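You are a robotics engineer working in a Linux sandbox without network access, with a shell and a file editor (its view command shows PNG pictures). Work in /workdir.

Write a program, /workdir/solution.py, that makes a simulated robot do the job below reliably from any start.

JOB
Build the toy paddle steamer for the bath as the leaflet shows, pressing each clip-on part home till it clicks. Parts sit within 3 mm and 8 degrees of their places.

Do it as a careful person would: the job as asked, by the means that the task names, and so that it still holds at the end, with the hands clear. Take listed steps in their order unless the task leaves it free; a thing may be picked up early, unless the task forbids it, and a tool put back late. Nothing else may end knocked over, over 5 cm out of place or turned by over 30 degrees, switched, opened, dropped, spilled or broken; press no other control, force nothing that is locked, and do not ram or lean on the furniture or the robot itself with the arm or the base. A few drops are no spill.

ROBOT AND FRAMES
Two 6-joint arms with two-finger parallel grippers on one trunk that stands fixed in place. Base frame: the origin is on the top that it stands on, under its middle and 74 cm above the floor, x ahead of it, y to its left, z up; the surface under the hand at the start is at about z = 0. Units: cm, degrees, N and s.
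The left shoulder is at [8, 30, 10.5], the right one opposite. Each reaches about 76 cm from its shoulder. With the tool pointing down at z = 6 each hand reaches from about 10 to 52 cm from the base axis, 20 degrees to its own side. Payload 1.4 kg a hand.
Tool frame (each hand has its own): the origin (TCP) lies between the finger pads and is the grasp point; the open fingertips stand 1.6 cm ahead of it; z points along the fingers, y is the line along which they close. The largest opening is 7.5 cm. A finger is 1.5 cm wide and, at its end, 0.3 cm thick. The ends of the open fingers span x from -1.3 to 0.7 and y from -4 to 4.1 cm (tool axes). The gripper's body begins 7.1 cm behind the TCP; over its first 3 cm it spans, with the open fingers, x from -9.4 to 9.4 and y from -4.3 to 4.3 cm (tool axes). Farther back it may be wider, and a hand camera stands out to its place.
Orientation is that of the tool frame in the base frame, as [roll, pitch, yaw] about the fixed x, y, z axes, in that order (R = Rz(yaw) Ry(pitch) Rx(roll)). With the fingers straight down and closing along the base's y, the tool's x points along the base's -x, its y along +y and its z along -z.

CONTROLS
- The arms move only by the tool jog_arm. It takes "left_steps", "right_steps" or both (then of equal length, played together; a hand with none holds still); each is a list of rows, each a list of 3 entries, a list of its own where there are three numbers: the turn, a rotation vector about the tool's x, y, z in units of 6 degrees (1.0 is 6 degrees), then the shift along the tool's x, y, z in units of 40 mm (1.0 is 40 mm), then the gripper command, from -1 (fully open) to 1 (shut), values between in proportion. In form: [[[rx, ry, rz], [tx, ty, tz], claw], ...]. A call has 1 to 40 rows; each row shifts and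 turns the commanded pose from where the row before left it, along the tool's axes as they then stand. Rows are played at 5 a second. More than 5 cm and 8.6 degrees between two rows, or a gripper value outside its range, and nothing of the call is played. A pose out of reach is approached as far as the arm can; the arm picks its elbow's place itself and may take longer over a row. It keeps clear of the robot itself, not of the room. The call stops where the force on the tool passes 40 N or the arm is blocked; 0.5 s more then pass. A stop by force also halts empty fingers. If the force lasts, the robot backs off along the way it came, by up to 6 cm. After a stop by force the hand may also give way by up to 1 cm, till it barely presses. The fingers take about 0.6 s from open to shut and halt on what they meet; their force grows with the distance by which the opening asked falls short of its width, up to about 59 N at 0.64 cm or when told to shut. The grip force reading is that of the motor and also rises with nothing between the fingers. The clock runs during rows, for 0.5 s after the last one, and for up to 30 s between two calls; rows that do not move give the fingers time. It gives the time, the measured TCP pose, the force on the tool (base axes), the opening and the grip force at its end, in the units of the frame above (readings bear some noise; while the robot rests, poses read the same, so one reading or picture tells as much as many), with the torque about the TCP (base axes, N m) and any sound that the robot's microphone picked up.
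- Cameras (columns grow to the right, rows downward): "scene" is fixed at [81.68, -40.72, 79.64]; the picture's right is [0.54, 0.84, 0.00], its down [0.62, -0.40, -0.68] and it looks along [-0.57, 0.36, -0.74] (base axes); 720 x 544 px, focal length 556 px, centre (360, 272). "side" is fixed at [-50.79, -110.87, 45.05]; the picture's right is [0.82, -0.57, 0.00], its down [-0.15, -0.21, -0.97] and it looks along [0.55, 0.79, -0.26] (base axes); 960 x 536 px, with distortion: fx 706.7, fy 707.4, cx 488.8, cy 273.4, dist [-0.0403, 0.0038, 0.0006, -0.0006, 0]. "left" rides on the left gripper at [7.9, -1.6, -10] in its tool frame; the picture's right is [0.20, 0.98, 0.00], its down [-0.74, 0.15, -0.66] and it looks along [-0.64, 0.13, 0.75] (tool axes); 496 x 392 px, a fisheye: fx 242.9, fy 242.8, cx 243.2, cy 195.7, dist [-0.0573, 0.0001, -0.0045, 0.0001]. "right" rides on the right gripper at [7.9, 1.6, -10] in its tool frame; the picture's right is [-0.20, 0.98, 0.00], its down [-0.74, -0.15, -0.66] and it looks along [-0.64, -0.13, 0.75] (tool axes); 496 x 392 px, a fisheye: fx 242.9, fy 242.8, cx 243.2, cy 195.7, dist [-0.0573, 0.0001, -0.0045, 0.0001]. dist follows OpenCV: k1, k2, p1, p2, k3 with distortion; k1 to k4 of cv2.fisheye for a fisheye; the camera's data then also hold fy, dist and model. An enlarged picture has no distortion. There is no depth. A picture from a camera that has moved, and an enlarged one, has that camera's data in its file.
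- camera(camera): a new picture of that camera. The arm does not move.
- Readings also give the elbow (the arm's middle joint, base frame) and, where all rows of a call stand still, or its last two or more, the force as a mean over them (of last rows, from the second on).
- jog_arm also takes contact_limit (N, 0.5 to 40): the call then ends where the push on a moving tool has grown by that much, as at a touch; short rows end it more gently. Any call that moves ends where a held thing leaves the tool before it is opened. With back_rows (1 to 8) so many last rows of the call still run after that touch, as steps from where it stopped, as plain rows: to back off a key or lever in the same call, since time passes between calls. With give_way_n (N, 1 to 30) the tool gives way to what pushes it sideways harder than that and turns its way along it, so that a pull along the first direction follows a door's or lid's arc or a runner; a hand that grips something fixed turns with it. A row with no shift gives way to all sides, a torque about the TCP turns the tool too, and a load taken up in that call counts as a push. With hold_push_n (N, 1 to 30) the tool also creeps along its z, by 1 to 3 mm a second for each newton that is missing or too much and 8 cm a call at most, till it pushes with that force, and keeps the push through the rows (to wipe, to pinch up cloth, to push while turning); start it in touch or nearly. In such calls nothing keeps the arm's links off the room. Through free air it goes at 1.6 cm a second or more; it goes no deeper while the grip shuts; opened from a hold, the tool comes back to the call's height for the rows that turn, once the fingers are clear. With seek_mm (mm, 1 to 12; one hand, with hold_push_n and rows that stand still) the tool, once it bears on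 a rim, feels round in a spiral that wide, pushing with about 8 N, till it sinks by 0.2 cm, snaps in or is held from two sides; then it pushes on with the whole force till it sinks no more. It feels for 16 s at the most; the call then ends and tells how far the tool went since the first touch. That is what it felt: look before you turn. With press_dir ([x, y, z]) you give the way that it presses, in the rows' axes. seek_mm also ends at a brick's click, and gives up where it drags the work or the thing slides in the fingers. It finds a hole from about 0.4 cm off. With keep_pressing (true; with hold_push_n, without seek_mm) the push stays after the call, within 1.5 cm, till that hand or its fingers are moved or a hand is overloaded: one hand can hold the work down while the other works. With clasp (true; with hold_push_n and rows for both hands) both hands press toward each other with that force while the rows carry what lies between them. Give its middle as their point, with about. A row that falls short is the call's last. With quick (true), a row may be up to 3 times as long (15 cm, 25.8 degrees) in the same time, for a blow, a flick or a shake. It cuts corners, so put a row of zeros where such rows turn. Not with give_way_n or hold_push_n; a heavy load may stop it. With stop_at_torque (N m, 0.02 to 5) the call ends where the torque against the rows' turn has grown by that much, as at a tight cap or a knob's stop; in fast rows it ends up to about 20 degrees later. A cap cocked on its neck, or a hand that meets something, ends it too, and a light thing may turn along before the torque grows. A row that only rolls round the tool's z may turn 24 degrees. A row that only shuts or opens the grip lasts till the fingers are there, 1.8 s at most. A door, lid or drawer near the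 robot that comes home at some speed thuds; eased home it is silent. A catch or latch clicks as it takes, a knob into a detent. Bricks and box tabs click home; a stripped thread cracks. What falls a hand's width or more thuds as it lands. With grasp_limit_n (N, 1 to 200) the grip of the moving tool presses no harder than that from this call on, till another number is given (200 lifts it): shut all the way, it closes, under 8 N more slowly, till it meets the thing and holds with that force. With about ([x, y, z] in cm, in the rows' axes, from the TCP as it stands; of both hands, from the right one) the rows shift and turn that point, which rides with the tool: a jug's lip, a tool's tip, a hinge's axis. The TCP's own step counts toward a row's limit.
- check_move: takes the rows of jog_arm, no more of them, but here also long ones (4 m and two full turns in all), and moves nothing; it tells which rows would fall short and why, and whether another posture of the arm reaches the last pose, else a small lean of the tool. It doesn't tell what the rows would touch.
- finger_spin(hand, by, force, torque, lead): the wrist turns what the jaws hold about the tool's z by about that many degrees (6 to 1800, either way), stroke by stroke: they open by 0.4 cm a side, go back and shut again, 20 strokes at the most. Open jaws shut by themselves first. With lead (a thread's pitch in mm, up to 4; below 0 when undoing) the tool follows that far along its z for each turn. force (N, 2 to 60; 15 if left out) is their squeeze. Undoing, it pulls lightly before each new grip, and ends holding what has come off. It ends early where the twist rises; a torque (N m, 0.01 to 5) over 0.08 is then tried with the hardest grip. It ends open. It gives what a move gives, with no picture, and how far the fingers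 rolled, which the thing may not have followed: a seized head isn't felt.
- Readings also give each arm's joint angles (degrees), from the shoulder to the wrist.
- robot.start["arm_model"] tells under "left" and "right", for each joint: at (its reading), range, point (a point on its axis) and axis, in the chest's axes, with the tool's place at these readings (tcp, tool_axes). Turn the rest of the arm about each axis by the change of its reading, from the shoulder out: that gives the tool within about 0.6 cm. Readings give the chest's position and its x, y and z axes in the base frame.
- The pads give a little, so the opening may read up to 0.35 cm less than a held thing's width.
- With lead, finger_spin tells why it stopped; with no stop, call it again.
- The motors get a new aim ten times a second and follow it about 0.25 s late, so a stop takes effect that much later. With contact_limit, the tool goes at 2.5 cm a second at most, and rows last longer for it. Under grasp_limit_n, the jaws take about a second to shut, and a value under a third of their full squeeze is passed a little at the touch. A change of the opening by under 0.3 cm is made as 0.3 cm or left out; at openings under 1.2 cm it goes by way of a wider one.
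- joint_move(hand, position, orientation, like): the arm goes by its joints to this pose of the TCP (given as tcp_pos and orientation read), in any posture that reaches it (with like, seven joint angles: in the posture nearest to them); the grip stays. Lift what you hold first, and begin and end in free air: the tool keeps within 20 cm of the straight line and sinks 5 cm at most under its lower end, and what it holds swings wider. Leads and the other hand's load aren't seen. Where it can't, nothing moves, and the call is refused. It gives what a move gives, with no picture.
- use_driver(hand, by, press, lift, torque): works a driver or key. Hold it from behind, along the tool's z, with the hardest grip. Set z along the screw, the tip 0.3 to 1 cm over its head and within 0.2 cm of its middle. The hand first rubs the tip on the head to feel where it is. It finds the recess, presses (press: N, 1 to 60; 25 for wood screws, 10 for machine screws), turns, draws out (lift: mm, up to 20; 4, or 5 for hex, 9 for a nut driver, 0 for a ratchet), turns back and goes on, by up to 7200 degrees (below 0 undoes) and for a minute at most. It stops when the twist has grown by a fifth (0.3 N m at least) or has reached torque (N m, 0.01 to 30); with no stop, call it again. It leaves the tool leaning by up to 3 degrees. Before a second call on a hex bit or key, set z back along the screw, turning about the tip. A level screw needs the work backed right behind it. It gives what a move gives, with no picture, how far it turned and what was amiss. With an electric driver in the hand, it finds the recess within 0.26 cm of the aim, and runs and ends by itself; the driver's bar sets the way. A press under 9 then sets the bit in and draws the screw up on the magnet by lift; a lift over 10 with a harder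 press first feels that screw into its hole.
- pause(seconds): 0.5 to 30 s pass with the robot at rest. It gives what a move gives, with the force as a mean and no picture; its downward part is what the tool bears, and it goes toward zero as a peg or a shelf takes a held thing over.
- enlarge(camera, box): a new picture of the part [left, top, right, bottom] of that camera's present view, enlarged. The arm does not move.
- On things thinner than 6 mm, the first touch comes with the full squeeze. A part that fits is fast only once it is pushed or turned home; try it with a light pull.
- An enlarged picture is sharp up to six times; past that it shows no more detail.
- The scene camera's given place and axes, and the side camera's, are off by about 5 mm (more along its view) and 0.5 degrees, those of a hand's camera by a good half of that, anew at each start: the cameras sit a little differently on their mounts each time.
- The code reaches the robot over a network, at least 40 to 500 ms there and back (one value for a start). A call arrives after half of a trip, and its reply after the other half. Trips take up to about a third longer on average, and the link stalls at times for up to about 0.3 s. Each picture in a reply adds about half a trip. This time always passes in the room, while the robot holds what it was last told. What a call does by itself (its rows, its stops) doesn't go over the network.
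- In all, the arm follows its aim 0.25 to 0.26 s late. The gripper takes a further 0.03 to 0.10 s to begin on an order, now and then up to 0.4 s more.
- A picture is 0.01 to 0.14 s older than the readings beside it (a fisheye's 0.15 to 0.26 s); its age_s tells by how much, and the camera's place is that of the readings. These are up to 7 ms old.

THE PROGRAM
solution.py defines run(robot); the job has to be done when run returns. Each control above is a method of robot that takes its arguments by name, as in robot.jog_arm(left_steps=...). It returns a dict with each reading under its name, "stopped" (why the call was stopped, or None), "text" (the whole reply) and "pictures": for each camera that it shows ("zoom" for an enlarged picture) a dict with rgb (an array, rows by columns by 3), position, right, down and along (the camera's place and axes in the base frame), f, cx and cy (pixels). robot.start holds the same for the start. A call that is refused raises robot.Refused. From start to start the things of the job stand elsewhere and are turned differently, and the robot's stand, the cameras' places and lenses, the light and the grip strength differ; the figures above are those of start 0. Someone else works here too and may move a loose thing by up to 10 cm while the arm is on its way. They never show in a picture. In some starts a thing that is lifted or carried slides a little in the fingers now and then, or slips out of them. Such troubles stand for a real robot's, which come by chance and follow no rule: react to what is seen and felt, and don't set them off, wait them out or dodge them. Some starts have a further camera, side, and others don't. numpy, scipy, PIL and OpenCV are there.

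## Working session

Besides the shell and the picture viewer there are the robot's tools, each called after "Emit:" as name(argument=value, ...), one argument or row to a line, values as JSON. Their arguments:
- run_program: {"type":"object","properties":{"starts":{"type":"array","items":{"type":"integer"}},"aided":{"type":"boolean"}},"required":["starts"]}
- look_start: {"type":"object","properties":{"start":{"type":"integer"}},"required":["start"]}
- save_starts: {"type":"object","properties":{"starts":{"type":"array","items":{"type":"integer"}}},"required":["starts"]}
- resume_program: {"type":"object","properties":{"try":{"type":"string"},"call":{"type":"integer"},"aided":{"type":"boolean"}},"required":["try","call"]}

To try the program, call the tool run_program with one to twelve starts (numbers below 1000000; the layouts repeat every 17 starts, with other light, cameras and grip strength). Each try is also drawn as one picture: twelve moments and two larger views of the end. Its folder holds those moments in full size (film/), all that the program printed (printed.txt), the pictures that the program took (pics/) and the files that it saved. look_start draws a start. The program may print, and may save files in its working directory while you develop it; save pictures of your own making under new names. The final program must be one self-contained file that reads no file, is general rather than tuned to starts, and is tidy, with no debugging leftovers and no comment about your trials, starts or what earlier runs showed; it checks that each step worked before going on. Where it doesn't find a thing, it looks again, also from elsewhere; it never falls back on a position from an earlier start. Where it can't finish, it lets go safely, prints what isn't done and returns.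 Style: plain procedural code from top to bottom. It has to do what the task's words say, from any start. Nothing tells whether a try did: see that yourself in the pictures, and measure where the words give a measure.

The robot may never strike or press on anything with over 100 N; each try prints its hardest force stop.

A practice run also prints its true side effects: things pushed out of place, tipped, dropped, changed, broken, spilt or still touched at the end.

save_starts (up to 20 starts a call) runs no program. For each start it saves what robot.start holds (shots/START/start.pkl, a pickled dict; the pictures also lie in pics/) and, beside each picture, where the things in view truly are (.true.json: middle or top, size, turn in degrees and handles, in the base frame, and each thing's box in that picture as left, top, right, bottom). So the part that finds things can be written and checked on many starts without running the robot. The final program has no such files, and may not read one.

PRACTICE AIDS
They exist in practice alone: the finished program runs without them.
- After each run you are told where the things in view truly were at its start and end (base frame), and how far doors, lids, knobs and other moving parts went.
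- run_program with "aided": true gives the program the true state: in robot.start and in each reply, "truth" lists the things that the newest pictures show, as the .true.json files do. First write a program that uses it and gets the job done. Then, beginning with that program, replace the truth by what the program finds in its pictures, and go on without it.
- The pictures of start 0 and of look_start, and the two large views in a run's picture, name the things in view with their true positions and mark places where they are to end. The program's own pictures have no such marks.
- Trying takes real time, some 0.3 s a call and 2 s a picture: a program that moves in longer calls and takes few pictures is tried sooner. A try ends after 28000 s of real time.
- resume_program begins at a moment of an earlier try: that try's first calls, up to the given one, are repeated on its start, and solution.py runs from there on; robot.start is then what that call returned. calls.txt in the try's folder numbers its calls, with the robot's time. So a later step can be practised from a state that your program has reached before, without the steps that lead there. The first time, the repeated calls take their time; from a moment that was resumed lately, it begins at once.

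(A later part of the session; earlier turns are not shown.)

```bash
cd /workdir; cat p/55_survey.py
```

```text
# ---------------------------------------------------------------- finding the loose parts

# The colour by which each part is noticed, and the least area of it in cm2; large parts come first.
MARKS = dict(deck=("tan", 40), shaft=("red", 6), cabin=("white", 12), guard=("yellow", 3), motor=("green", 3),
             funnel=("red", 2), roof=("red", 3), wheelhouse=("teal", 2.5), ring=("orange", 1.2), knob=("yellow", 1),
             flag=("purple", 0.8), barrel=("brown", 0.8), lantern=("black", 1), basket=("black", 1.5),
             mast=("white", 1.5), ballast=("steel", 2))
CHART_SCALE = 5
CHART = np.moveaxis(np.mgrid[-54:54:1 / CHART_SCALE, -41:19:1 / CHART_SCALE, 0.6:1][..., 0], 0, -1)
FAINT, GOOD, SURE = 0.33, 0.5, 0.6


def likely(kind, thorough=False):
    """A test of which turns a resting part may have."""
    def test(R):
        up = R[:, 2]
        if kind == "shaft":
            return np.abs(up[:, 1]) < 0.4
        if thorough or kind in ROUND:
            return np.ones(len(R), bool)
        lying = dict(guard=[1], knob=[1], flag=[1], wheelhouse=[0, 1], ballast=[0]).get(kind, [])
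        return (up[:, 2] > 0.85) | (np.abs(up[:, lying]) > 0.85).any(1)
    return test


@cache
def sides(kind):
    """The planes of a part's convex hull, and their distances from its middle."""
    planes = ConvexHull(SHAPES[kind]["V"]).equations
    return planes[:, :3], -planes[:, 3] - planes[:, :3] @ SHAPES[kind]["middle"]


def middle_of(kind, T):
    return apply(T, SHAPES[kind]["middle"])


def floors(world, point, reach):
    """Height maps of what a part may rest on: without the board's pegs and rails, and with them and the boat."""
    built = world["ground"].copy()
    for part in world["parts"]:
        kind = part["kind"]
        if part["seated"] and norm((middle_of(kind, part["T"]) - point)[:2]) < SHAPES[kind]["radius"] + reach:
            pile(CORNER, built, apply(part["T"], skin(kind)))
    return (cv2.morphologyEx(world["ground"], cv2.MORPH_OPEN, np.ones((9, 9), np.uint8)),
            cv2.erode(built, np.ones((3, 3), np.uint8)))


def sinking(ground, points, sight):
    """How far the points have to go along the line of sight to rest on the ground."""
    depth = 0.0
    for _ in range(4):
        moved = points + depth * sight
        gap = (moved[:, 2] - ground[cells(CORNER, CELLS, moved)]).min()
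        depth += np.clip(gap / -min(sight[2], -0.3), -1.5, 1.5)
    return depth if abs(gap) < 0.1 else np.inf


def rested(world, view, kind, free, others):
    """The fit of a part that rests on what is under it, flat or leaning, if the picture allows it; else nothing."""
    middle, (normals, distances) = middle_of(kind, free["T"]), sides(kind)
    sight = unit(middle - view["T"][:3, 3])
    normals = normals @ free["T"][:3, :3].T
    flat = turn_between(normals[np.argmin(distances + 99 * (normals[:, 2] > -0.98))], -UP)
    grounds = floors(world, middle, SHAPES[kind]["radius"] + 2)
    for R, tilt in [(flat, 0.1)] * int(angle(flat) < 12) + [(np.eye(3), 3)]:
        T = nudge(free["T"], np.r_[rotvec(R), 0, 0, 0], middle)
        points = apply(T, np.vstack([SHAPES[kind]["V"], skin(kind)[:1500]]))
        depth = min((sinking(ground, points, sight) for ground in grounds), key=abs)
        if abs(depth) < 5:
            result = fit(view, [(SHAPES[kind], HERE)], shift(*depth * sight) @ T,
                         spread((tilt, tilt, 8), (0.3, 0.3, 0.004)), 0.2, others)
            note("   rested", kind, tilt, "%.2f free %.2f" % (result["support"], free["support"]), "depth %.2f%%" % (100 * (middle_of(kind, result["T"]) - middle) @ sight / norm(middle - view["T"][:3, 3])))  #DEV
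            if result["support"] > free["support"] - 0.1:
                return result
    return None


def lifted(world, view, kind, T):
    """The pose T, brought nearer along the line of sight where it would sink the part into the table or the board."""
    middle = middle_of(kind, T)
    sight = unit(middle - view["T"][:3, 3])
    ground = cv2.erode(np.minimum(floors(world, middle, 0)[0], BOARD_TOP), np.ones((5, 5), np.uint8))
    return shift(*sight * min(sinking(ground - 0.12, apply(T, SHAPES[kind]["V"]), sight), 0)) @ T


def outline(view, shape, T):
    """The convex outline of a body in the picture."""
    X = apply(inv(view["T"]) @ T, shape["V"])
    return cv2.convexHull(np.clip(pixels(view, X), -3000, 3000).astype(np.int32)) if X[:, 2].max() > 1 else None


def chart(world, arm, view):
    """The view laid flat on the table, and which of its pixels differ from the top and belong to nothing known."""
    free, places = np.ones(view["size"][::-1], np.uint8), apply(world["boat"], CHART)
    for shape, T in bodies(world) + jaws(arm):
        corners = outline(view, shape, T)
        if corners is not None:
            cv2.fillConvexPoly(free, corners, 0)
    board = edge_points(view, [(SHAPES["board"], world["boat"])], (), 3000)["uv"].astype(int)
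    rim = np.zeros_like(free)
    rim[board[:, 1], board[:, 0]] = 1
    free = cv2.erode(free, np.ones((5, 5), np.uint8)) * (1 - cv2.dilate(rim, np.ones((3, 3), np.uint8)))
    uv = project(view, places)
    inside = in_picture(view, uv) & (norm(places - view["T"][:3, 3]) < 2.3 * view["T"][2, 3])
    low = cv2.dilate(world["ground"], np.ones((7, 7), np.uint8))[cells(CORNER, CELLS, places)] < 1.9
    flat = sample(view["image"], uv)
    top = cv2.medianBlur(np.clip(flat * (0.5, 1, 1) + (0, 128, 128), 0, 255).astype(np.uint8), 61)
    top = (top.astype(np.float32) - np.float32([0, 128, 128])) * np.float32([2, 1, 1])
    apart = rise(norm(flat - top) / (top[..., 0] + 30), 0.16, 0.04)
    return flat, apart, (sample(free, uv) > 0) & inside & low


def overlap(world, kind, T):
    """The greatest share of a part at this pose that would lie within another one that is solid."""
    shares = [0]
    for part in world["parts"]:
        if part["T"] is not None and part["kind"] not in ("hull", "deck"):
            normals, distances = sides(part["kind"])
            points = apply(inv(part["T"]) @ T, skin(kind)[:200]) - SHAPES[part["kind"]]["middle"]
            shares.append((points @ normals.T < distances - 0.1).all(1).mean())
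    return max(shares)


def identify(world, arm, kinds, point, reach, thorough=False):
    """Takes a closer look at a point. Gives the score, kind and pose of the part that fits best there."""
    view = hand_view(arm, point, max(SHAPES[kind]["radius"] for kind in kinds) * 1.15 + reach + 0.5)
    others, found = jaws(arm) + bodies(world), [(0, kinds[0], None)]
    for kind in kinds:
        result = search(view, kind, point, reach + 0.35 * SHAPES[kind]["radius"], likely(kind, thorough), others, 1.5)
        if result["points"] > 50 and result["score"] > 0.3:
            resting = rested(world, view, kind, result, others)
            score = result["score"] * (resting["support"] / result["support"] if resting else 0.8)
            T = lifted(world, view, kind, (resting or result)["T"])
            score *= min(shown(view, kind, T, others) / 0.7, 1) * (1 - min(overlap(world, kind, T), 0.5))
            found.append((score, kind, T))
    score, kind, T = max(found, key=lambda f: f[0])  #DEV
    note("identify", point, [(k, "%.2f" % s) for s, k, _ in found[1:]])  #DEV
    if score > FAINT: show("%s_%.2f" % (kind, score), view, [(SHAPES[kind], T)], others)  #DEV
    return max(found, key=lambda f: f[0])


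def loose_parts(world):
    return [part for part in world["parts"] if part["T"] is not None and not part["seated"]]


def missing(world, kind=None):
    return [part for part in world["parts"]
            if part["T"] is None and "grip" not in part and kind in (None, part["kind"])]


def blurred(image, cm):
    small = cv2.resize(image.astype(np.float32), None, fx=0.5, fy=0.5, interpolation=cv2.INTER_AREA)
    return cv2.resize(cv2.GaussianBlur(small, (0, 0), cm * CHART_SCALE / 2), image.shape[::-1])


def scan(world, arm, thorough=False):
    """Looks for the missing parts in all that the hand's camera sees from where it is. Doubtful finds become leads."""
    view, places = hand_view(arm, apply(camera(arm), [0, -4, 30]), 60), apply(world["boat"], CHART)
    locate(world, arm, view, landmarks_of(world), at_height(view, view["size"] * (0.5, 0.3), 1))
    tried = {colour: np.zeros(CHART.shape[:2], bool) for colour, _ in MARKS.values()}
    flat, apart, free = chart(world, arm, view)
    for kind, (colour, least) in MARKS.items():
        radius = SHAPES[kind]["radius"]
        for _ in range(3):
            wanted = {part["kind"] for part in missing(world) if thorough or part["kind"] != "mast"}
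            if kind not in wanted:
                break
            like = likeness(flat, colour)
            share = blurred(like * (free & ~tried[colour]) * (1 if kind == "deck" else apart), 0.55 * radius)
            if colour in HUES and kind != "deck":
                share -= np.maximum(blurred(like * free, 1.5 * radius) - 0.15, 0)
            point = places[np.unravel_index(share.argmax(), share.shape)]
            if share.max() * 2 * np.pi * (0.55 * radius) ** 2 < 0.6 * least:
                break
            kinds = sorted(k for k in wanted if MARKS[k][0] == colour and SHAPES[k]["radius"] < radius + 1.5)
            points = [point] + [at_height(view, project(view, point), BOARD_TOP + radius)] * (kind == "mast")
            note("candidate", kind, "share %.2f" % share.max())  #DEV
            score, found, T = max((identify(world, arm, kinds, p, 0.8 + 0.15 * radius, thorough) for p in points),
                                  key=lambda f: f[0])
            if score > SURE:
                missing(world, found)[0]["T"] = T
                flat, apart, free = chart(world, arm, view)
            else:
                tried[colour] |= norm(places - point) < min(radius, 2.0)
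                if score > FAINT:
                    world["leads"].append((score, found, middle_of(found, T)))


# Postures of the left arm for looking over the table; the right arm's are their mirror images.
LOOKOUTS = np.array([(-45, 8, -8, 80, 0, 0), (-5, 8, -8, 80, 0, 0), (25, -5, 5, 82, 0, 0), (-15, -25, 25, 84, 0, 0),
                     (-65, -25, 25, 84, 0, 0)])
MORE_LOOKOUTS = np.array([(-30, 15, -10, 70, 0, 70), (0, 15, -10, 70, 0, 70), (10, 15, -10, 70, 0, -70),
                          (-25, 15, -10, 70, 0, -70), (-55, 0, 5, 75, 0, -70), (-75, -10, 15, 84, 0, 0),
                          (40, -25, 25, 84, 0, 0)])
PARK = np.array([85, -10, 5, 82, 0, 0])


def make_way(world, arm):
    """Parks the other arm."""
    for other in world["arms"].values():
        if other is not arm and np.abs(other["aim"] - own_side(other, PARK)).max() > 5:
            travel(world, other, own_side(other, PARK))


def survey(world, arm, lookouts, thorough=False):
    """Looks for the missing parts from one lookout after another."""
    for q in lookouts:
        if missing(world):
            make_way(world, arm)
            travel(world, arm, own_side(arm, q), 0)
            scan(world, arm, thorough)


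def view_from_above(world, point, size, choice=0, facing=None):
    """Takes a hand to where its camera has a clear view of a thing of this size at the point. Gives that arm.

    Each higher choice is a view from another side. With facing, the camera is to lie in that direction.
    """
    field, options = room(world), []
    turns = [(lean, sway, roll) for lean in range(5, 56, 10) for sway in (-25, 0, 25) for roll in range(-100, 101, 50)]
    for arm in world["arms"].values():
        q = np.array([gaze(arm, point, far + size, *turn, 20) for turn in turns for far in (20, 25, 30)])
        q = q[(leeway(arm, q) > 3) & (tool(arm, q)[:, 2, 3] > 10)]
        for each in q[clearance_at(arm, field, q, 0) > 1.5] if len(q) else ():
            to_eye = (tool(arm, each) @ mount(arm))[:3, 3] - point
            line = point + np.linspace(size + 0.5, 14, 15)[:, None] * unit(to_eye)
            slant = 3 * abs(unit(to_eye)[2] - 0.8) if facing is None else 8 * norm(unit(to_eye) - facing)
            blocked = 2 * max(1.5 - clearance(field, line, 0), 0)
            options.append([0.1 * norm(to_eye) + slant + blocked, unit(to_eye), arm, each])
        lookout = LOOKOUTS[2 * (point[1] * SIDE[arm["hand"]] > 30)]
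        options.append([20 + norm(point - arm["shoulder"][:3, 3]), UP, arm, own_side(arm, lookout)])
    for _ in range(choice):
        taken = min(options, key=lambda option: option[0])[1]
        for option in options:
            option[0] += 3 * np.exp(-(norm(option[1] - taken) / 0.5) ** 2)
    _, _, arm, q = min(options, key=lambda option: option[0])
    make_way(world, arm)
    travel(world, arm, q, 0)
    locate(world, arm, hand_view(arm, point, 40), landmarks_of(world), point)
    return arm


def plausible(world, kind, point):
    """Tells whether a part may lie at the point: in reach, and on the table, the board or the boat."""
    under = room(world)["layers"][cells(CORNER, CELLS, point)]
    return (point[0] > 0 and min(norm(point - arm["shoulder"][:3, 3]) for arm in world["arms"].values()) < 62
            and world["ground"][cells(CORNER, CELLS, point)] < 5 and point[2] < under[8] + SHAPES[kind]["radius"] + 3)


def confusable(kind, other):
    """Tells whether two kinds of part have the same colour and about the same size."""
    return MARKS[kind][0] == MARKS[other][0] and abs(SHAPES[kind]["radius"] - SHAPES[other]["radius"]) < 1.5


def sort_out(world, part):
    """Takes a close look at the parts that a missing one may have been mistaken for."""
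    for other in loose_parts(world):
        if part["T"] is None and other["kind"] != part["kind"] and confusable(other["kind"], part["kind"]):
            before, point = other["T"], middle_of(other["kind"], other["T"])
            arm = view_from_above(world, point, SHAPES[part["kind"]]["radius"])
            other["T"] = None
            score, found, T = identify(world, arm, [other["kind"], part["kind"]], point, 1.2, True)
            note("SORT OUT", part["kind"], other["kind"], found, score)  #DEV
            if score > GOOD and found == part["kind"]:
                part["T"] = T
            else:
                other["T"] = before


def follow_leads(world):
    """Takes a close look at each doubtful find, the likeliest first."""
    leads, world["leads"], seen = sorted(world["leads"], key=lambda lead: -lead[0]), [], []
    for score, kind, point in leads:
        known = [middle_of(part["kind"], part["T"]) for part in world["parts"] if part["T"] is not None]
        near = [p for k, p in seen if k == kind]
        if (missing(world, kind) and len(near) < 4 and norm(np.array(known + near) - point).min() > 1.5
                and plausible(world, kind, point)):
            note("lead", kind, score, point)  #DEV
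            seen.append((kind, point))
            kinds = sorted({part["kind"] for part in missing(world) if confusable(part["kind"], kind)})
            for choice in range(2):
                arm = view_from_above(world, point, SHAPES[kind]["radius"], choice)
                score, found, T = identify(world, arm, kinds, point, 1.2, True)
                if score > GOOD + 0.05 * (choice == 0):
                    missing(world, found)[0]["T"] = T
                if not FAINT < score <= GOOD + 0.05:
                    break


def sightings(world, arm, kind, point):
    """Places round the point, on the boat as well, that show the colour or the shape of a lost part."""
    view, colour, radius = hand_view(arm, point, 16), MARKS[kind][0], SHAPES[kind]["radius"]
    like, found = likeness(view["image"], colour), []
    for shape, T in jaws(arm) + [body for body in bodies(world) if COLOURS.index(colour) in body[0]["C"]]:
        corners = outline(view, shape, T)
        if corners is not None:
            cv2.fillConvexPoly(like, corners, 0)
    like[world["ground"][cells(CORNER, CELLS, at_height(view, all_pixels(view), 1))] > 3] = 0
    size = min(radius, 2.5) * view["f"] / norm(point - view["T"][:3, 3])
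    heat = cv2.GaussianBlur(like, (0, 0), 0.45 * size) - cv2.GaussianBlur(like, (0, 0), 1.4 * size)
    if colour in ("white", "steel"):
        found = [project(view, middle_of(kind, T)) for T in guesses(view, kind, point, 11, likely(kind, True), 3)]
    while heat.max() > 0.04 and len(found) < 3 + 2 * (colour not in HUES):
        found.append(np.unravel_index(heat.argmax(), heat.shape)[::-1])
        cv2.circle(heat, [int(v) for v in found[-1]], int(1.5 * size), 0, -1)
    ground, places = floors(world, point, 20)[1], []
    for uv in found:
        line = at_height(view, uv, np.arange(14, -0.1, -0.25)[:, None])
        over = line[:, 2] - ground[cells(CORNER, CELLS, line)]
        places += [line[np.argmax(over < height)] for height in (1.1, radius)[:1 + (kind == "mast")]]
    return [place for place in places if plausible(world, kind, place)]


def set_up(robot, world):
    """Learns where the hands, the boat and the parts are. Tells whether the hands and the boat are known."""
    world.update(robot=robot, parts=[], boat=None, leads=[], snap=0)
    world["arms"] = {hand: make_arm(world, robot, hand) for hand in SIDE}
    left, right = world["arms"].values()
    jog(right, [np.array([0, 0, 5, 70, 0, 0]), own_side(right, PARK)])
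    jog(left, [np.array([0, 0, 5, 70, 0, 0])])
    if not calibrate(world, left):
        return False
    world["parts"] += [dict(kind=step["kind"], T=None, seated=False, fast=False, failed=0, moves=0, searches=0,
                            last=None) for step in LEAFLET]
    survey(world, left, LOOKOUTS)
    make_way(world, right)
    if not calibrate(world, right):
        return False
    world["ground"] = fixed_heights(world)
    world["leads"].append((SURE, "mast", apply(world["boat"], MAST_PEG + SHAPES["mast"]["middle"])))
    survey(world, right, LOOKOUTS)
    follow_leads(world)
    for part in missing(world):
        sort_out(world, part)
    for arm in (right, left):
        survey(world, arm, MORE_LOOKOUTS, True)
        follow_leads(world)
    return True
```

```bash
cd /workdir; cat p/70_seat.py p/85_dev.py
```

```text
# ---------------------------------------------------------------- putting a part on the boat

# The parts that clip on: the height of their tops, and the opening of the fingertips that press on them.
CLIPS = dict(mast=(9.19, 0), lantern=(3.9, 0), knob=(2.8, 0), cabin=(2.98, 0), guard=(2.98, 0), wheelhouse=(2.99, 0),
             funnel=(4.6, 1.45), roof=(1.5, 0), flag=(2.0, 0))
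TIP = np.array([-0.05, 0, FINGER[0, 0]])

# The most that the wrist is asked to bear, in N cm, and how far the arm bends unread, in cm for each N.
WRIST_TORQUE, FLEX = 300, 0.021


def base_of(world, step):
    """The seated part that takes the step's part."""
    seat = seat_of(world, step)[:3, 3]
    return min((part for part in world["parts"] if part["seated"] and part["kind"] == step["onto"]),
               key=lambda part: norm(part["T"][:3, 3] - seat))


def seek(arm, mm):
    """Lets the tool feel round for the hole on whose rim it bears."""
    down = (inv(chain(arm["q"])[6]) @ chain(posture(arm, shift(0, 0, -0.3) @ tool(arm)))[6])[:3, 3]
    before = tool(arm)  #DEV
    jog(arm, [], rest=3, hold_push_n=9, seek_mm=mm, press_dir=unit(down).tolist())
    note("   SEEK", mm, (tool(arm) - before)[:3, 3], arm["force"], "tool z", tool(arm)[:3, 2])  #DEV
    arm.update(aim=arm["q"] + arm["lag"], adrift=True)


def next_aim(misses, sight):
    """The offset from a seat that is likeliest to go in, after these offsets didn't. Depth is seen least well."""
    grid = np.stack(np.meshgrid(*[np.linspace(-0.5, 0.5, 41)] * 2), -1).reshape(-1, 2)
    odds = np.exp(-0.5 * (norm(grid) / 0.13) ** 2 + 0.5 * (grid @ sight[:2] / 0.14) ** 2)
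    for miss in misses:
        odds *= 1 - 0.7 * np.exp(-0.5 * (norm(grid - miss) / 0.1) ** 2)
    return grid[odds.argmax()]


def line_up(world, arm, step, end, aim):
    """Hovers the held part over the pose end, offset by aim. Gives the pose under it, or nothing if that fails."""
    kind, entry, seen = step["kind"], step["entry"], shift(*aim) @ end
    point, reach = end[:3, 3] + entry * UP, 0 if kind in ROUND else 0.5 * SHAPES[kind]["radius"]
    for k in range(7):
        if not come_down(arm, holding(arm, seen, entry + HOVER + 0.3 * (k == 0))) or dropped(arm):
            return None
        move = look_at_boat(world, arm, base_of(world, step), point, max(8, SHAPES[kind]["radius"] + 4))
        if move is None:
            return None
        seen = shift(*aim) @ move @ end
        off = held_off(arm, seen)
        note("   align", np.degrees(off[:3]), off[3:] - (entry + HOVER) * UP, arm["force"], arm["lag"])  #DEV
        if norm(off[3:5]) + reach * abs(off[2]) < 0.07 + 0.015 * k and off[5] > entry - 0.1:
            break
    return seen if norm(off[3:5]) < 0.5 else None


def press(world, arm, goal, point, forces, snaps):
    """Pushes on a point of the boat ever harder and then to and fro, till there is a snap. Tells whether there was one.

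    The push aims inside the edge of the hull's bottom, so that it doesn't heel the boat over.
    """
    def height():
        return tool(arm)[2, 3] + FLEX * max(arm["force"][2], 0) - goal[2, 3]

    x, y, _ = apply(inv(world["boat"]), point)
    way, first = unit(apply(world["boat"], [x, np.clip(y, -3.8, 3.8), 0]) - point), height()
    pushes, low = [force * way for force in forces], first
    pushes += [pushes[-1] + 2 * rz(a)[0] for a in (0, 180, 90, 270) if forces[-1] > 12]
    for push in pushes:
        if world["snap"] > snaps or low < first - 0.8 or not bear(arm, shift(0, 0, low) @ goal, point, push):
            break
        low = min(low, height() + 0.1)
        note("      press", norm(push), (tool(arm) - goal)[:3, 3], arm["force"], "low %.2f" % (low - first))  #DEV
    bear(arm, shift(0, 0, min(low, height()) - 0.05) @ goal, cm=0.5)
    return world["snap"] > snaps


def press_held(world, arm, end, snaps):
    """Presses the held part down on its seat, as hard as it needs and the wrist allows. Tells whether it snapped."""
    kind, point = arm["held"]["kind"], end[:3, 3]
    most = min(22 if kind in CLIPS else 10, WRIST_TORQUE / norm(jacobian(arm, point)[2, 3:]))
    return press(world, arm, holding(arm, end), point, np.linspace(most, 8, int(most / 4))[::-1], snaps)


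def fit_on(world, move, end):
    """Feeds the held part onto its pin or into its socket, presses it down and lets go. Tells whether it went on.

    A part that is to be taken again is let go just above its seat, lest it clip on. After a miss, the height of the
    touch tells how far the camera misjudges the part; so does an end of the deck that has found its pin.
    """
    arm, part, step = move["arm"], move["part"], move["step"]
    entry, base, radius = step["entry"], base_of(world, step), max(8, SHAPES[part["kind"]]["radius"] + 4)
    lowest, within = -0.8 if move["last"] else 0.4, min(0.8 * entry, 0.4 + 0.3 * entry, 0.8)

    def off_seat():
        look_in_hand(world, arm)
        bend = look_at_boat(world, arm, base, end[:3, 3], radius, True)
        return np.full(6, 9.0) if bend is None else held_off(arm, bend @ end)

    def sunk(off, height):
        return (-0.7 < off[5] - bias[2] < height and norm(off[3:5] - bias[:2]) < 1 and norm(off[:2]) < np.radians(12)
                and (part["kind"] in ROUND or abs(off[2]) < np.radians(4.5)))

    if not hover(world, arm, holding(arm, end), entry + HOVER + 1.0):
        return False
    look_at_boat(world, arm, base, end[:3, 3], 20)
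    bias, misses, snaps = np.zeros(3), [], world["snap"]
    for k in range(6):
        if not still_held(world, arm):
            return False
        end, fits = suited(world, move, end)
        sight = unit(end[:3, 3] + entry * UP - camera(arm)[:3, 3])
        aim = bias + np.r_[next_aim([miss - bias[:2] for miss in misses], sight), 0]
        seen = line_up(world, arm, step, end, aim) if fits else None
        if seen is None:
            return False
        if entry < 1.5 or not feel_down(arm, holding(arm, seen), entry - 0.9):
            feel_down(arm, holding(arm, seen), lowest, 0.3 + 0.1 * (entry > 1.5))
        if dropped(arm):
            return False
        off = touch = off_seat()
        note("   touch", np.degrees(off[:3]), off[3:], "entry", entry, "aim", aim, arm["force"])  #DEV
        on_the_rim = world["snap"] == snaps and sunk(off, entry + 0.5) and not sunk(off, within)
        if on_the_rim and move["last"] and (k or entry > 1.5):
            seek(arm, min(3 + k, 8))
            off = off_seat()
            note("   sought", np.degrees(off[:3]), off[3:], arm["force"])  #DEV
            seen[:2, 3] += held_off(arm, seen)[3:5]
        entered = sunk(off, within)
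        if move["last"] and (entered or world["snap"] > snaps):
            part["fast"] = press_held(world, arm, seen, snaps)
            if dropped(arm):
                return False
            entered = part["fast"] or sunk(off_seat(), min(0.4, 0.22 + 0.2 * entry))
            note("   pressed", part["fast"], entered)  #DEV
        if entered:
            let_go(world, arm)
            part["T"] = end
            return True
        misses.append(touch[3:5])
        if part["kind"] == "deck" and sunk(off, 1.3):
            lower = min((off[3:] + np.cross(off[:3], x * end[:3, 0]) for x in (-10.9, 9.5)), key=lambda at: at[2])
            bias[:2], misses = 0.3 * bias[:2] + 0.7 * lower[:2], []
        elif abs(touch[5] - entry) < 0.4 and part["kind"] != "deck":
            bias += 0.6 * ((touch[5] - entry) * sight / min(sight[2], -0.6) - bias)
        note("MISS", part["kind"], k + 1, "bias", bias)  #DEV
        rise_by(arm, np.clip(entry + 1.0 - held_off(arm, end)[5], 1.0, entry + 1.5))
    return False


def seen_on(world, arm, part, seat):
    """Tells whether the hand's camera shows the part on its seat, and gives the pose that fits best, if one does."""
    kind, shape, others = part["kind"], SHAPES[part["kind"]], jaws(arm) + bodies(world, part)
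    point, axis = middle_of(kind, seat), seat[:3, 1 if kind == "shaft" else 2]
    sure = locate(world, arm, hand_view(arm, point, max(9, shape["radius"] + 4)), boat_marks(world, part), point)
    view = hand_view(arm, point, shape["radius"] + 1.5)
    keep("on_" + kind, view, others, kind=kind, expected=seat, tool=tool(arm))  #DEV
    free = refit(view, kind, seat, spread(4, 0.3), 0.4, others)
    prior = spread(1 + 14 * np.abs(axis), (0.02, 0.02, 0.1))
    near = max((fit(view, [(shape, HERE)], T, prior, 0.2, others, np.zeros(3), seat, 500)
                for T in [seat] + ([free["T"]] if free else [])), key=lambda r: r["support"])
    off = difference(nearest_twin(kind, near["T"], seat), seat, np.zeros(3))
    turn = np.degrees(norm(np.cross(off[:3], axis) if kind == "shaft" else off[:3]))
    colour = colour_match(view, shape, near["T"], others)[0]
    note("IS ON?", kind, "%.2f free %.2f colour %.2f" % (near["support"], free["support"] if free else 0, colour), np.degrees(off[:3]), off[3:], sure, part["fast"])  #DEV
    plain = near["support"] > free["support"] - 0.12 if free else near["support"] + colour > 0.8
    return plain and norm(off[3:] / (0.3, 0.3, 0.4)) < (1 if sure else 1.5) and turn < 7, free and free["T"]


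def is_on(world, arm, part, seat):
    """Tells whether the part is on its seat, by a second look if need be; if not, its pose is renewed or forgotten."""
    on, first = seen_on(world, arm, part, seat)
    if on or part["fast"]:
        return True
    arm = view_from_above(world, middle_of(part["kind"], seat), SHAPES[part["kind"]]["radius"])
    on, second = seen_on(world, arm, part, seat)
    if not on and (first is not None or second is not None):
        part.update(T=first if second is None else second, seated=False)
    elif not on:
        lose(part, seat)
    return on


def carry(world, move):
    """Makes one planned move of a part, which is marked as seated if that brought it home."""
    part, arm = move["part"], move["arm"]
    part["moves"] += 1
    if not take(world, move):
        return
    end, fits = suited(world, move, move["end"])
    if fits and not move["step"]:
        set_down(world, move, end)
    elif fits and fit_on(world, move, end):
        part["seated"] = is_on(world, arm, part, part["T"]) and move["last"]
    if arm["held"]:
        put_back(world, move)
    if part["T"] is not None and not alike(part["kind"], part["T"], move["start"], 2, 20):
        part["failed"] = 0


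def pointing(arm, point):
    """The turns of the tool in which an arm may point down at a place."""
    outward = np.degrees(np.arctan2(*(point - arm["shoulder"][:3, 3])[1::-1]))
    return [rz(outward) @ ry(90 - lean) @ rz(sway) @ rx(roll) @ TOOL[:3, :3]
            for lean in range(-24, 57, 4) for sway in (-10, 0, 10) for roll in range(-105, 106, 15)]


def pressing_poses(world, part, point, opening):
    """A few good poses of either hand for pressing on a point of a part with the fingertips, the best first."""
    field, options = room(world, part), []
    for arm in world["arms"].values():
        tools = np.array([pose(R, point - R @ TIP) for R in pointing(arm, point)])
        prices = (hand_prices(arm, field, tools, np.full(len(tools), opening), 2)
                  + 2 * seating_prices(arm, tools, point) + (3 + 20 * opening) * tools[:, 2, 1] ** 2)
        options += [(prices[k] + 0.1 * n, arm, tools[k]) for n, k in enumerate(np.argsort(prices)[:12:6])]
    return [option[1:] for option in sorted(options, key=lambda option: option[0]) if option[0] < np.inf]


def press_home(world, part):
    """Presses on a seated part with the fingertips, in one way and another, till it snaps or is off its seat."""
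    top, opening = CLIPS[part["kind"]]
    point = apply(part["T"], [1.2 * (part["kind"] == "cabin"), 0, top])
    for arm, goal in pressing_poses(world, part, point, opening)[:2]:
        note("press plan", part["kind"], arm["hand"], "tool z", goal[:3, 2], posture(arm, goal))  #DEV
        if not hover(world, arm, goal, 2.0, opening):
            continue
        seen, snaps, off = look_at_boat(world, arm, part, point, 20), world["snap"], np.inf
        for k in range(5):
            if off > 0.08 + 0.02 * k and seen is not None and come_down(arm, shift(0, 0, 0.7) @ seen @ goal):
                seen = look_at_boat(world, arm, part, point, 8)
                off = np.inf if seen is None else norm((tool(arm) - seen @ goal)[:2, 3])
                note("   align", off)  #DEV
        if off < 0.3:
            goal = shift(*apply(seen, point) - point) @ goal
            feel_down(arm, goal, -0.7)
            part["fast"] = press(world, arm, goal, apply(goal, TIP), (12, 16, 20, 24, 28, 31), snaps)
        rise_by(arm, 2.5)
        if not is_on(world, arm, part, part["T"]) or part["fast"]:
            return


import pickle
np.set_printoptions(precision=2, suppress=True, linewidth=200)
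DEV = dict(n=0, world=None, t0=time.time(), show=True)


def note(*a):
    w = DEV["world"]
    t = max(arm["reply"]["time_s"] for arm in w["arms"].values()) if w else 0
    with open("log.txt", "a") as f:
        print("%6.1f #%d c%.0f" % (t, DEV.get("call", 0), time.process_time()), *["%.2f" % x if isinstance(x, float) else x for x in a], file=f)


def rss():


def show(tag, view, bodies, others=()):
    if not DEV["show"]:
        return
    im = np.clip(view["image"] @ np.linalg.inv(OPPONENT).T, 0, 255).astype(np.uint8)
    if len(bodies):
        p = edge_points(view, bodies, others, 400)
        if len(p["uv"]):
            w, s = edge_peaks(view, p, 3)
            for uv, ok in zip(p["uv"] + .5, (s * np.exp(-.5 * (w / .8) ** 2)).sum(1) > .1):
                cv2.rectangle(im, (int(uv[0]), int(uv[1])), (int(uv[0]) + 1, int(uv[1]) + 1), (0, 255, 0) if ok else (255, 0, 255), -1)
    DEV["n"] += 1
    os.makedirs("d", exist_ok=True)
    cv2.imwrite("d/%03d_%s.jpg" % (DEV["n"], tag), im[:, :, ::-1], [cv2.IMWRITE_JPEG_QUALITY, 85])
    note("   pic", DEV["n"], tag)


def keep(tag, view, others=(), **data):
    names = {id(s): k for k, s in SHAPES.items()}; names.update({id(FINGERS[1]): 1, id(FINGERS[-1]): -1, id(PALM): "palm"})
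    os.makedirs("k", exist_ok=True); DEV["k"] = DEV.get("k", 0) + 1
    pickle.dump(dict(data, png=cv2.imencode(".png", DEV["rgb"])[1], view={k: v for k, v in view.items() if k != "image"}, call=DEV.get("call"),
                     others=[(names[id(s)], T) for s, T in others]), open("k/%03d_%s.pkl" % (DEV["k"], tag), "wb"))


def save(world, name="world.pkl"):
    robot = world["robot"]; world["call"] = DEV.get("call", 0); note("saved", name, "call", world["call"])
    for a in list(world["arms"].values()) + [world]: a["robot"] = None
    pickle.dump(world, open(name, "wb"))
    for a in list(world["arms"].values()) + [world]: a["robot"] = robot


def restore(robot, path):
    world = DEV["world"] = pickle.load(open(path, "rb"))
    world["robot"] = robot; robot.n = world.get("call", 0); world.setdefault("snap", 0); world.setdefault("pop", 0); world["ground"] = fixed_heights(world)
    for a in world["arms"].values(): a["robot"] = robot; a["world"] = world; a.setdefault("adrift", False)
    for p in world["parts"]: p.setdefault("moves", 0); p.setdefault("last", None); p.setdefault("searches", 0); p.setdefault("fast", p["seated"] and p["kind"] in CLIPS); p["failed"] = 0
    return world


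class Spy:
    """Logs what is unusual in the replies and keeps the truth."""
    KNOWN = ("tcp_pos", "orientation", "wrist_", "finger_gap", "gripper_force", "joint", "elbow", "chest", "time_s", "of its own", "mean force", "stops so far")

    def __init__(self, robot):
        self.robot, self.start, self.Refused, self.n = robot, robot.start, robot.Refused, 0

    def __getattr__(self, name):
        def call(**k):
            r = getattr(self.robot, name)(**k)
            self.n += 1; DEV["call"] = self.n
            if self.n > DEV.get("limit", 1e9) or os.path.exists("/workdir/STOP") or os.path.exists("STOP"): raise RuntimeError("dev limit")
            if "truth" in r: DEV["truth"] = r["truth"]
            odd = [l[:230] for l in r["text"].splitlines() if l.strip() and not l.startswith(("truth", "picture", "left_", "right_", "chest", "time_s", "stops so far")) and not any(x in l for x in ("cy of its own", "mean force", "joints allow")) and name != "check_move"]
            if odd: note("ODD", name, self.n, odd)
            return r
        return call


def portrait(world):
    point = apply(world["boat"], [0, 0, 8])
    for arm in world["arms"].values():
        q = gaze(arm, point, 32, 48, 0, 0, 15)
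        if leeway(arm, q) > 0:
            make_way(world, arm); travel(world, arm, q, 0)
            view = hand_view(arm, point, 16)
            cv2.imwrite("end_%s.jpg" % arm["hand"], DEV["rgb"][:, :, ::-1])
```

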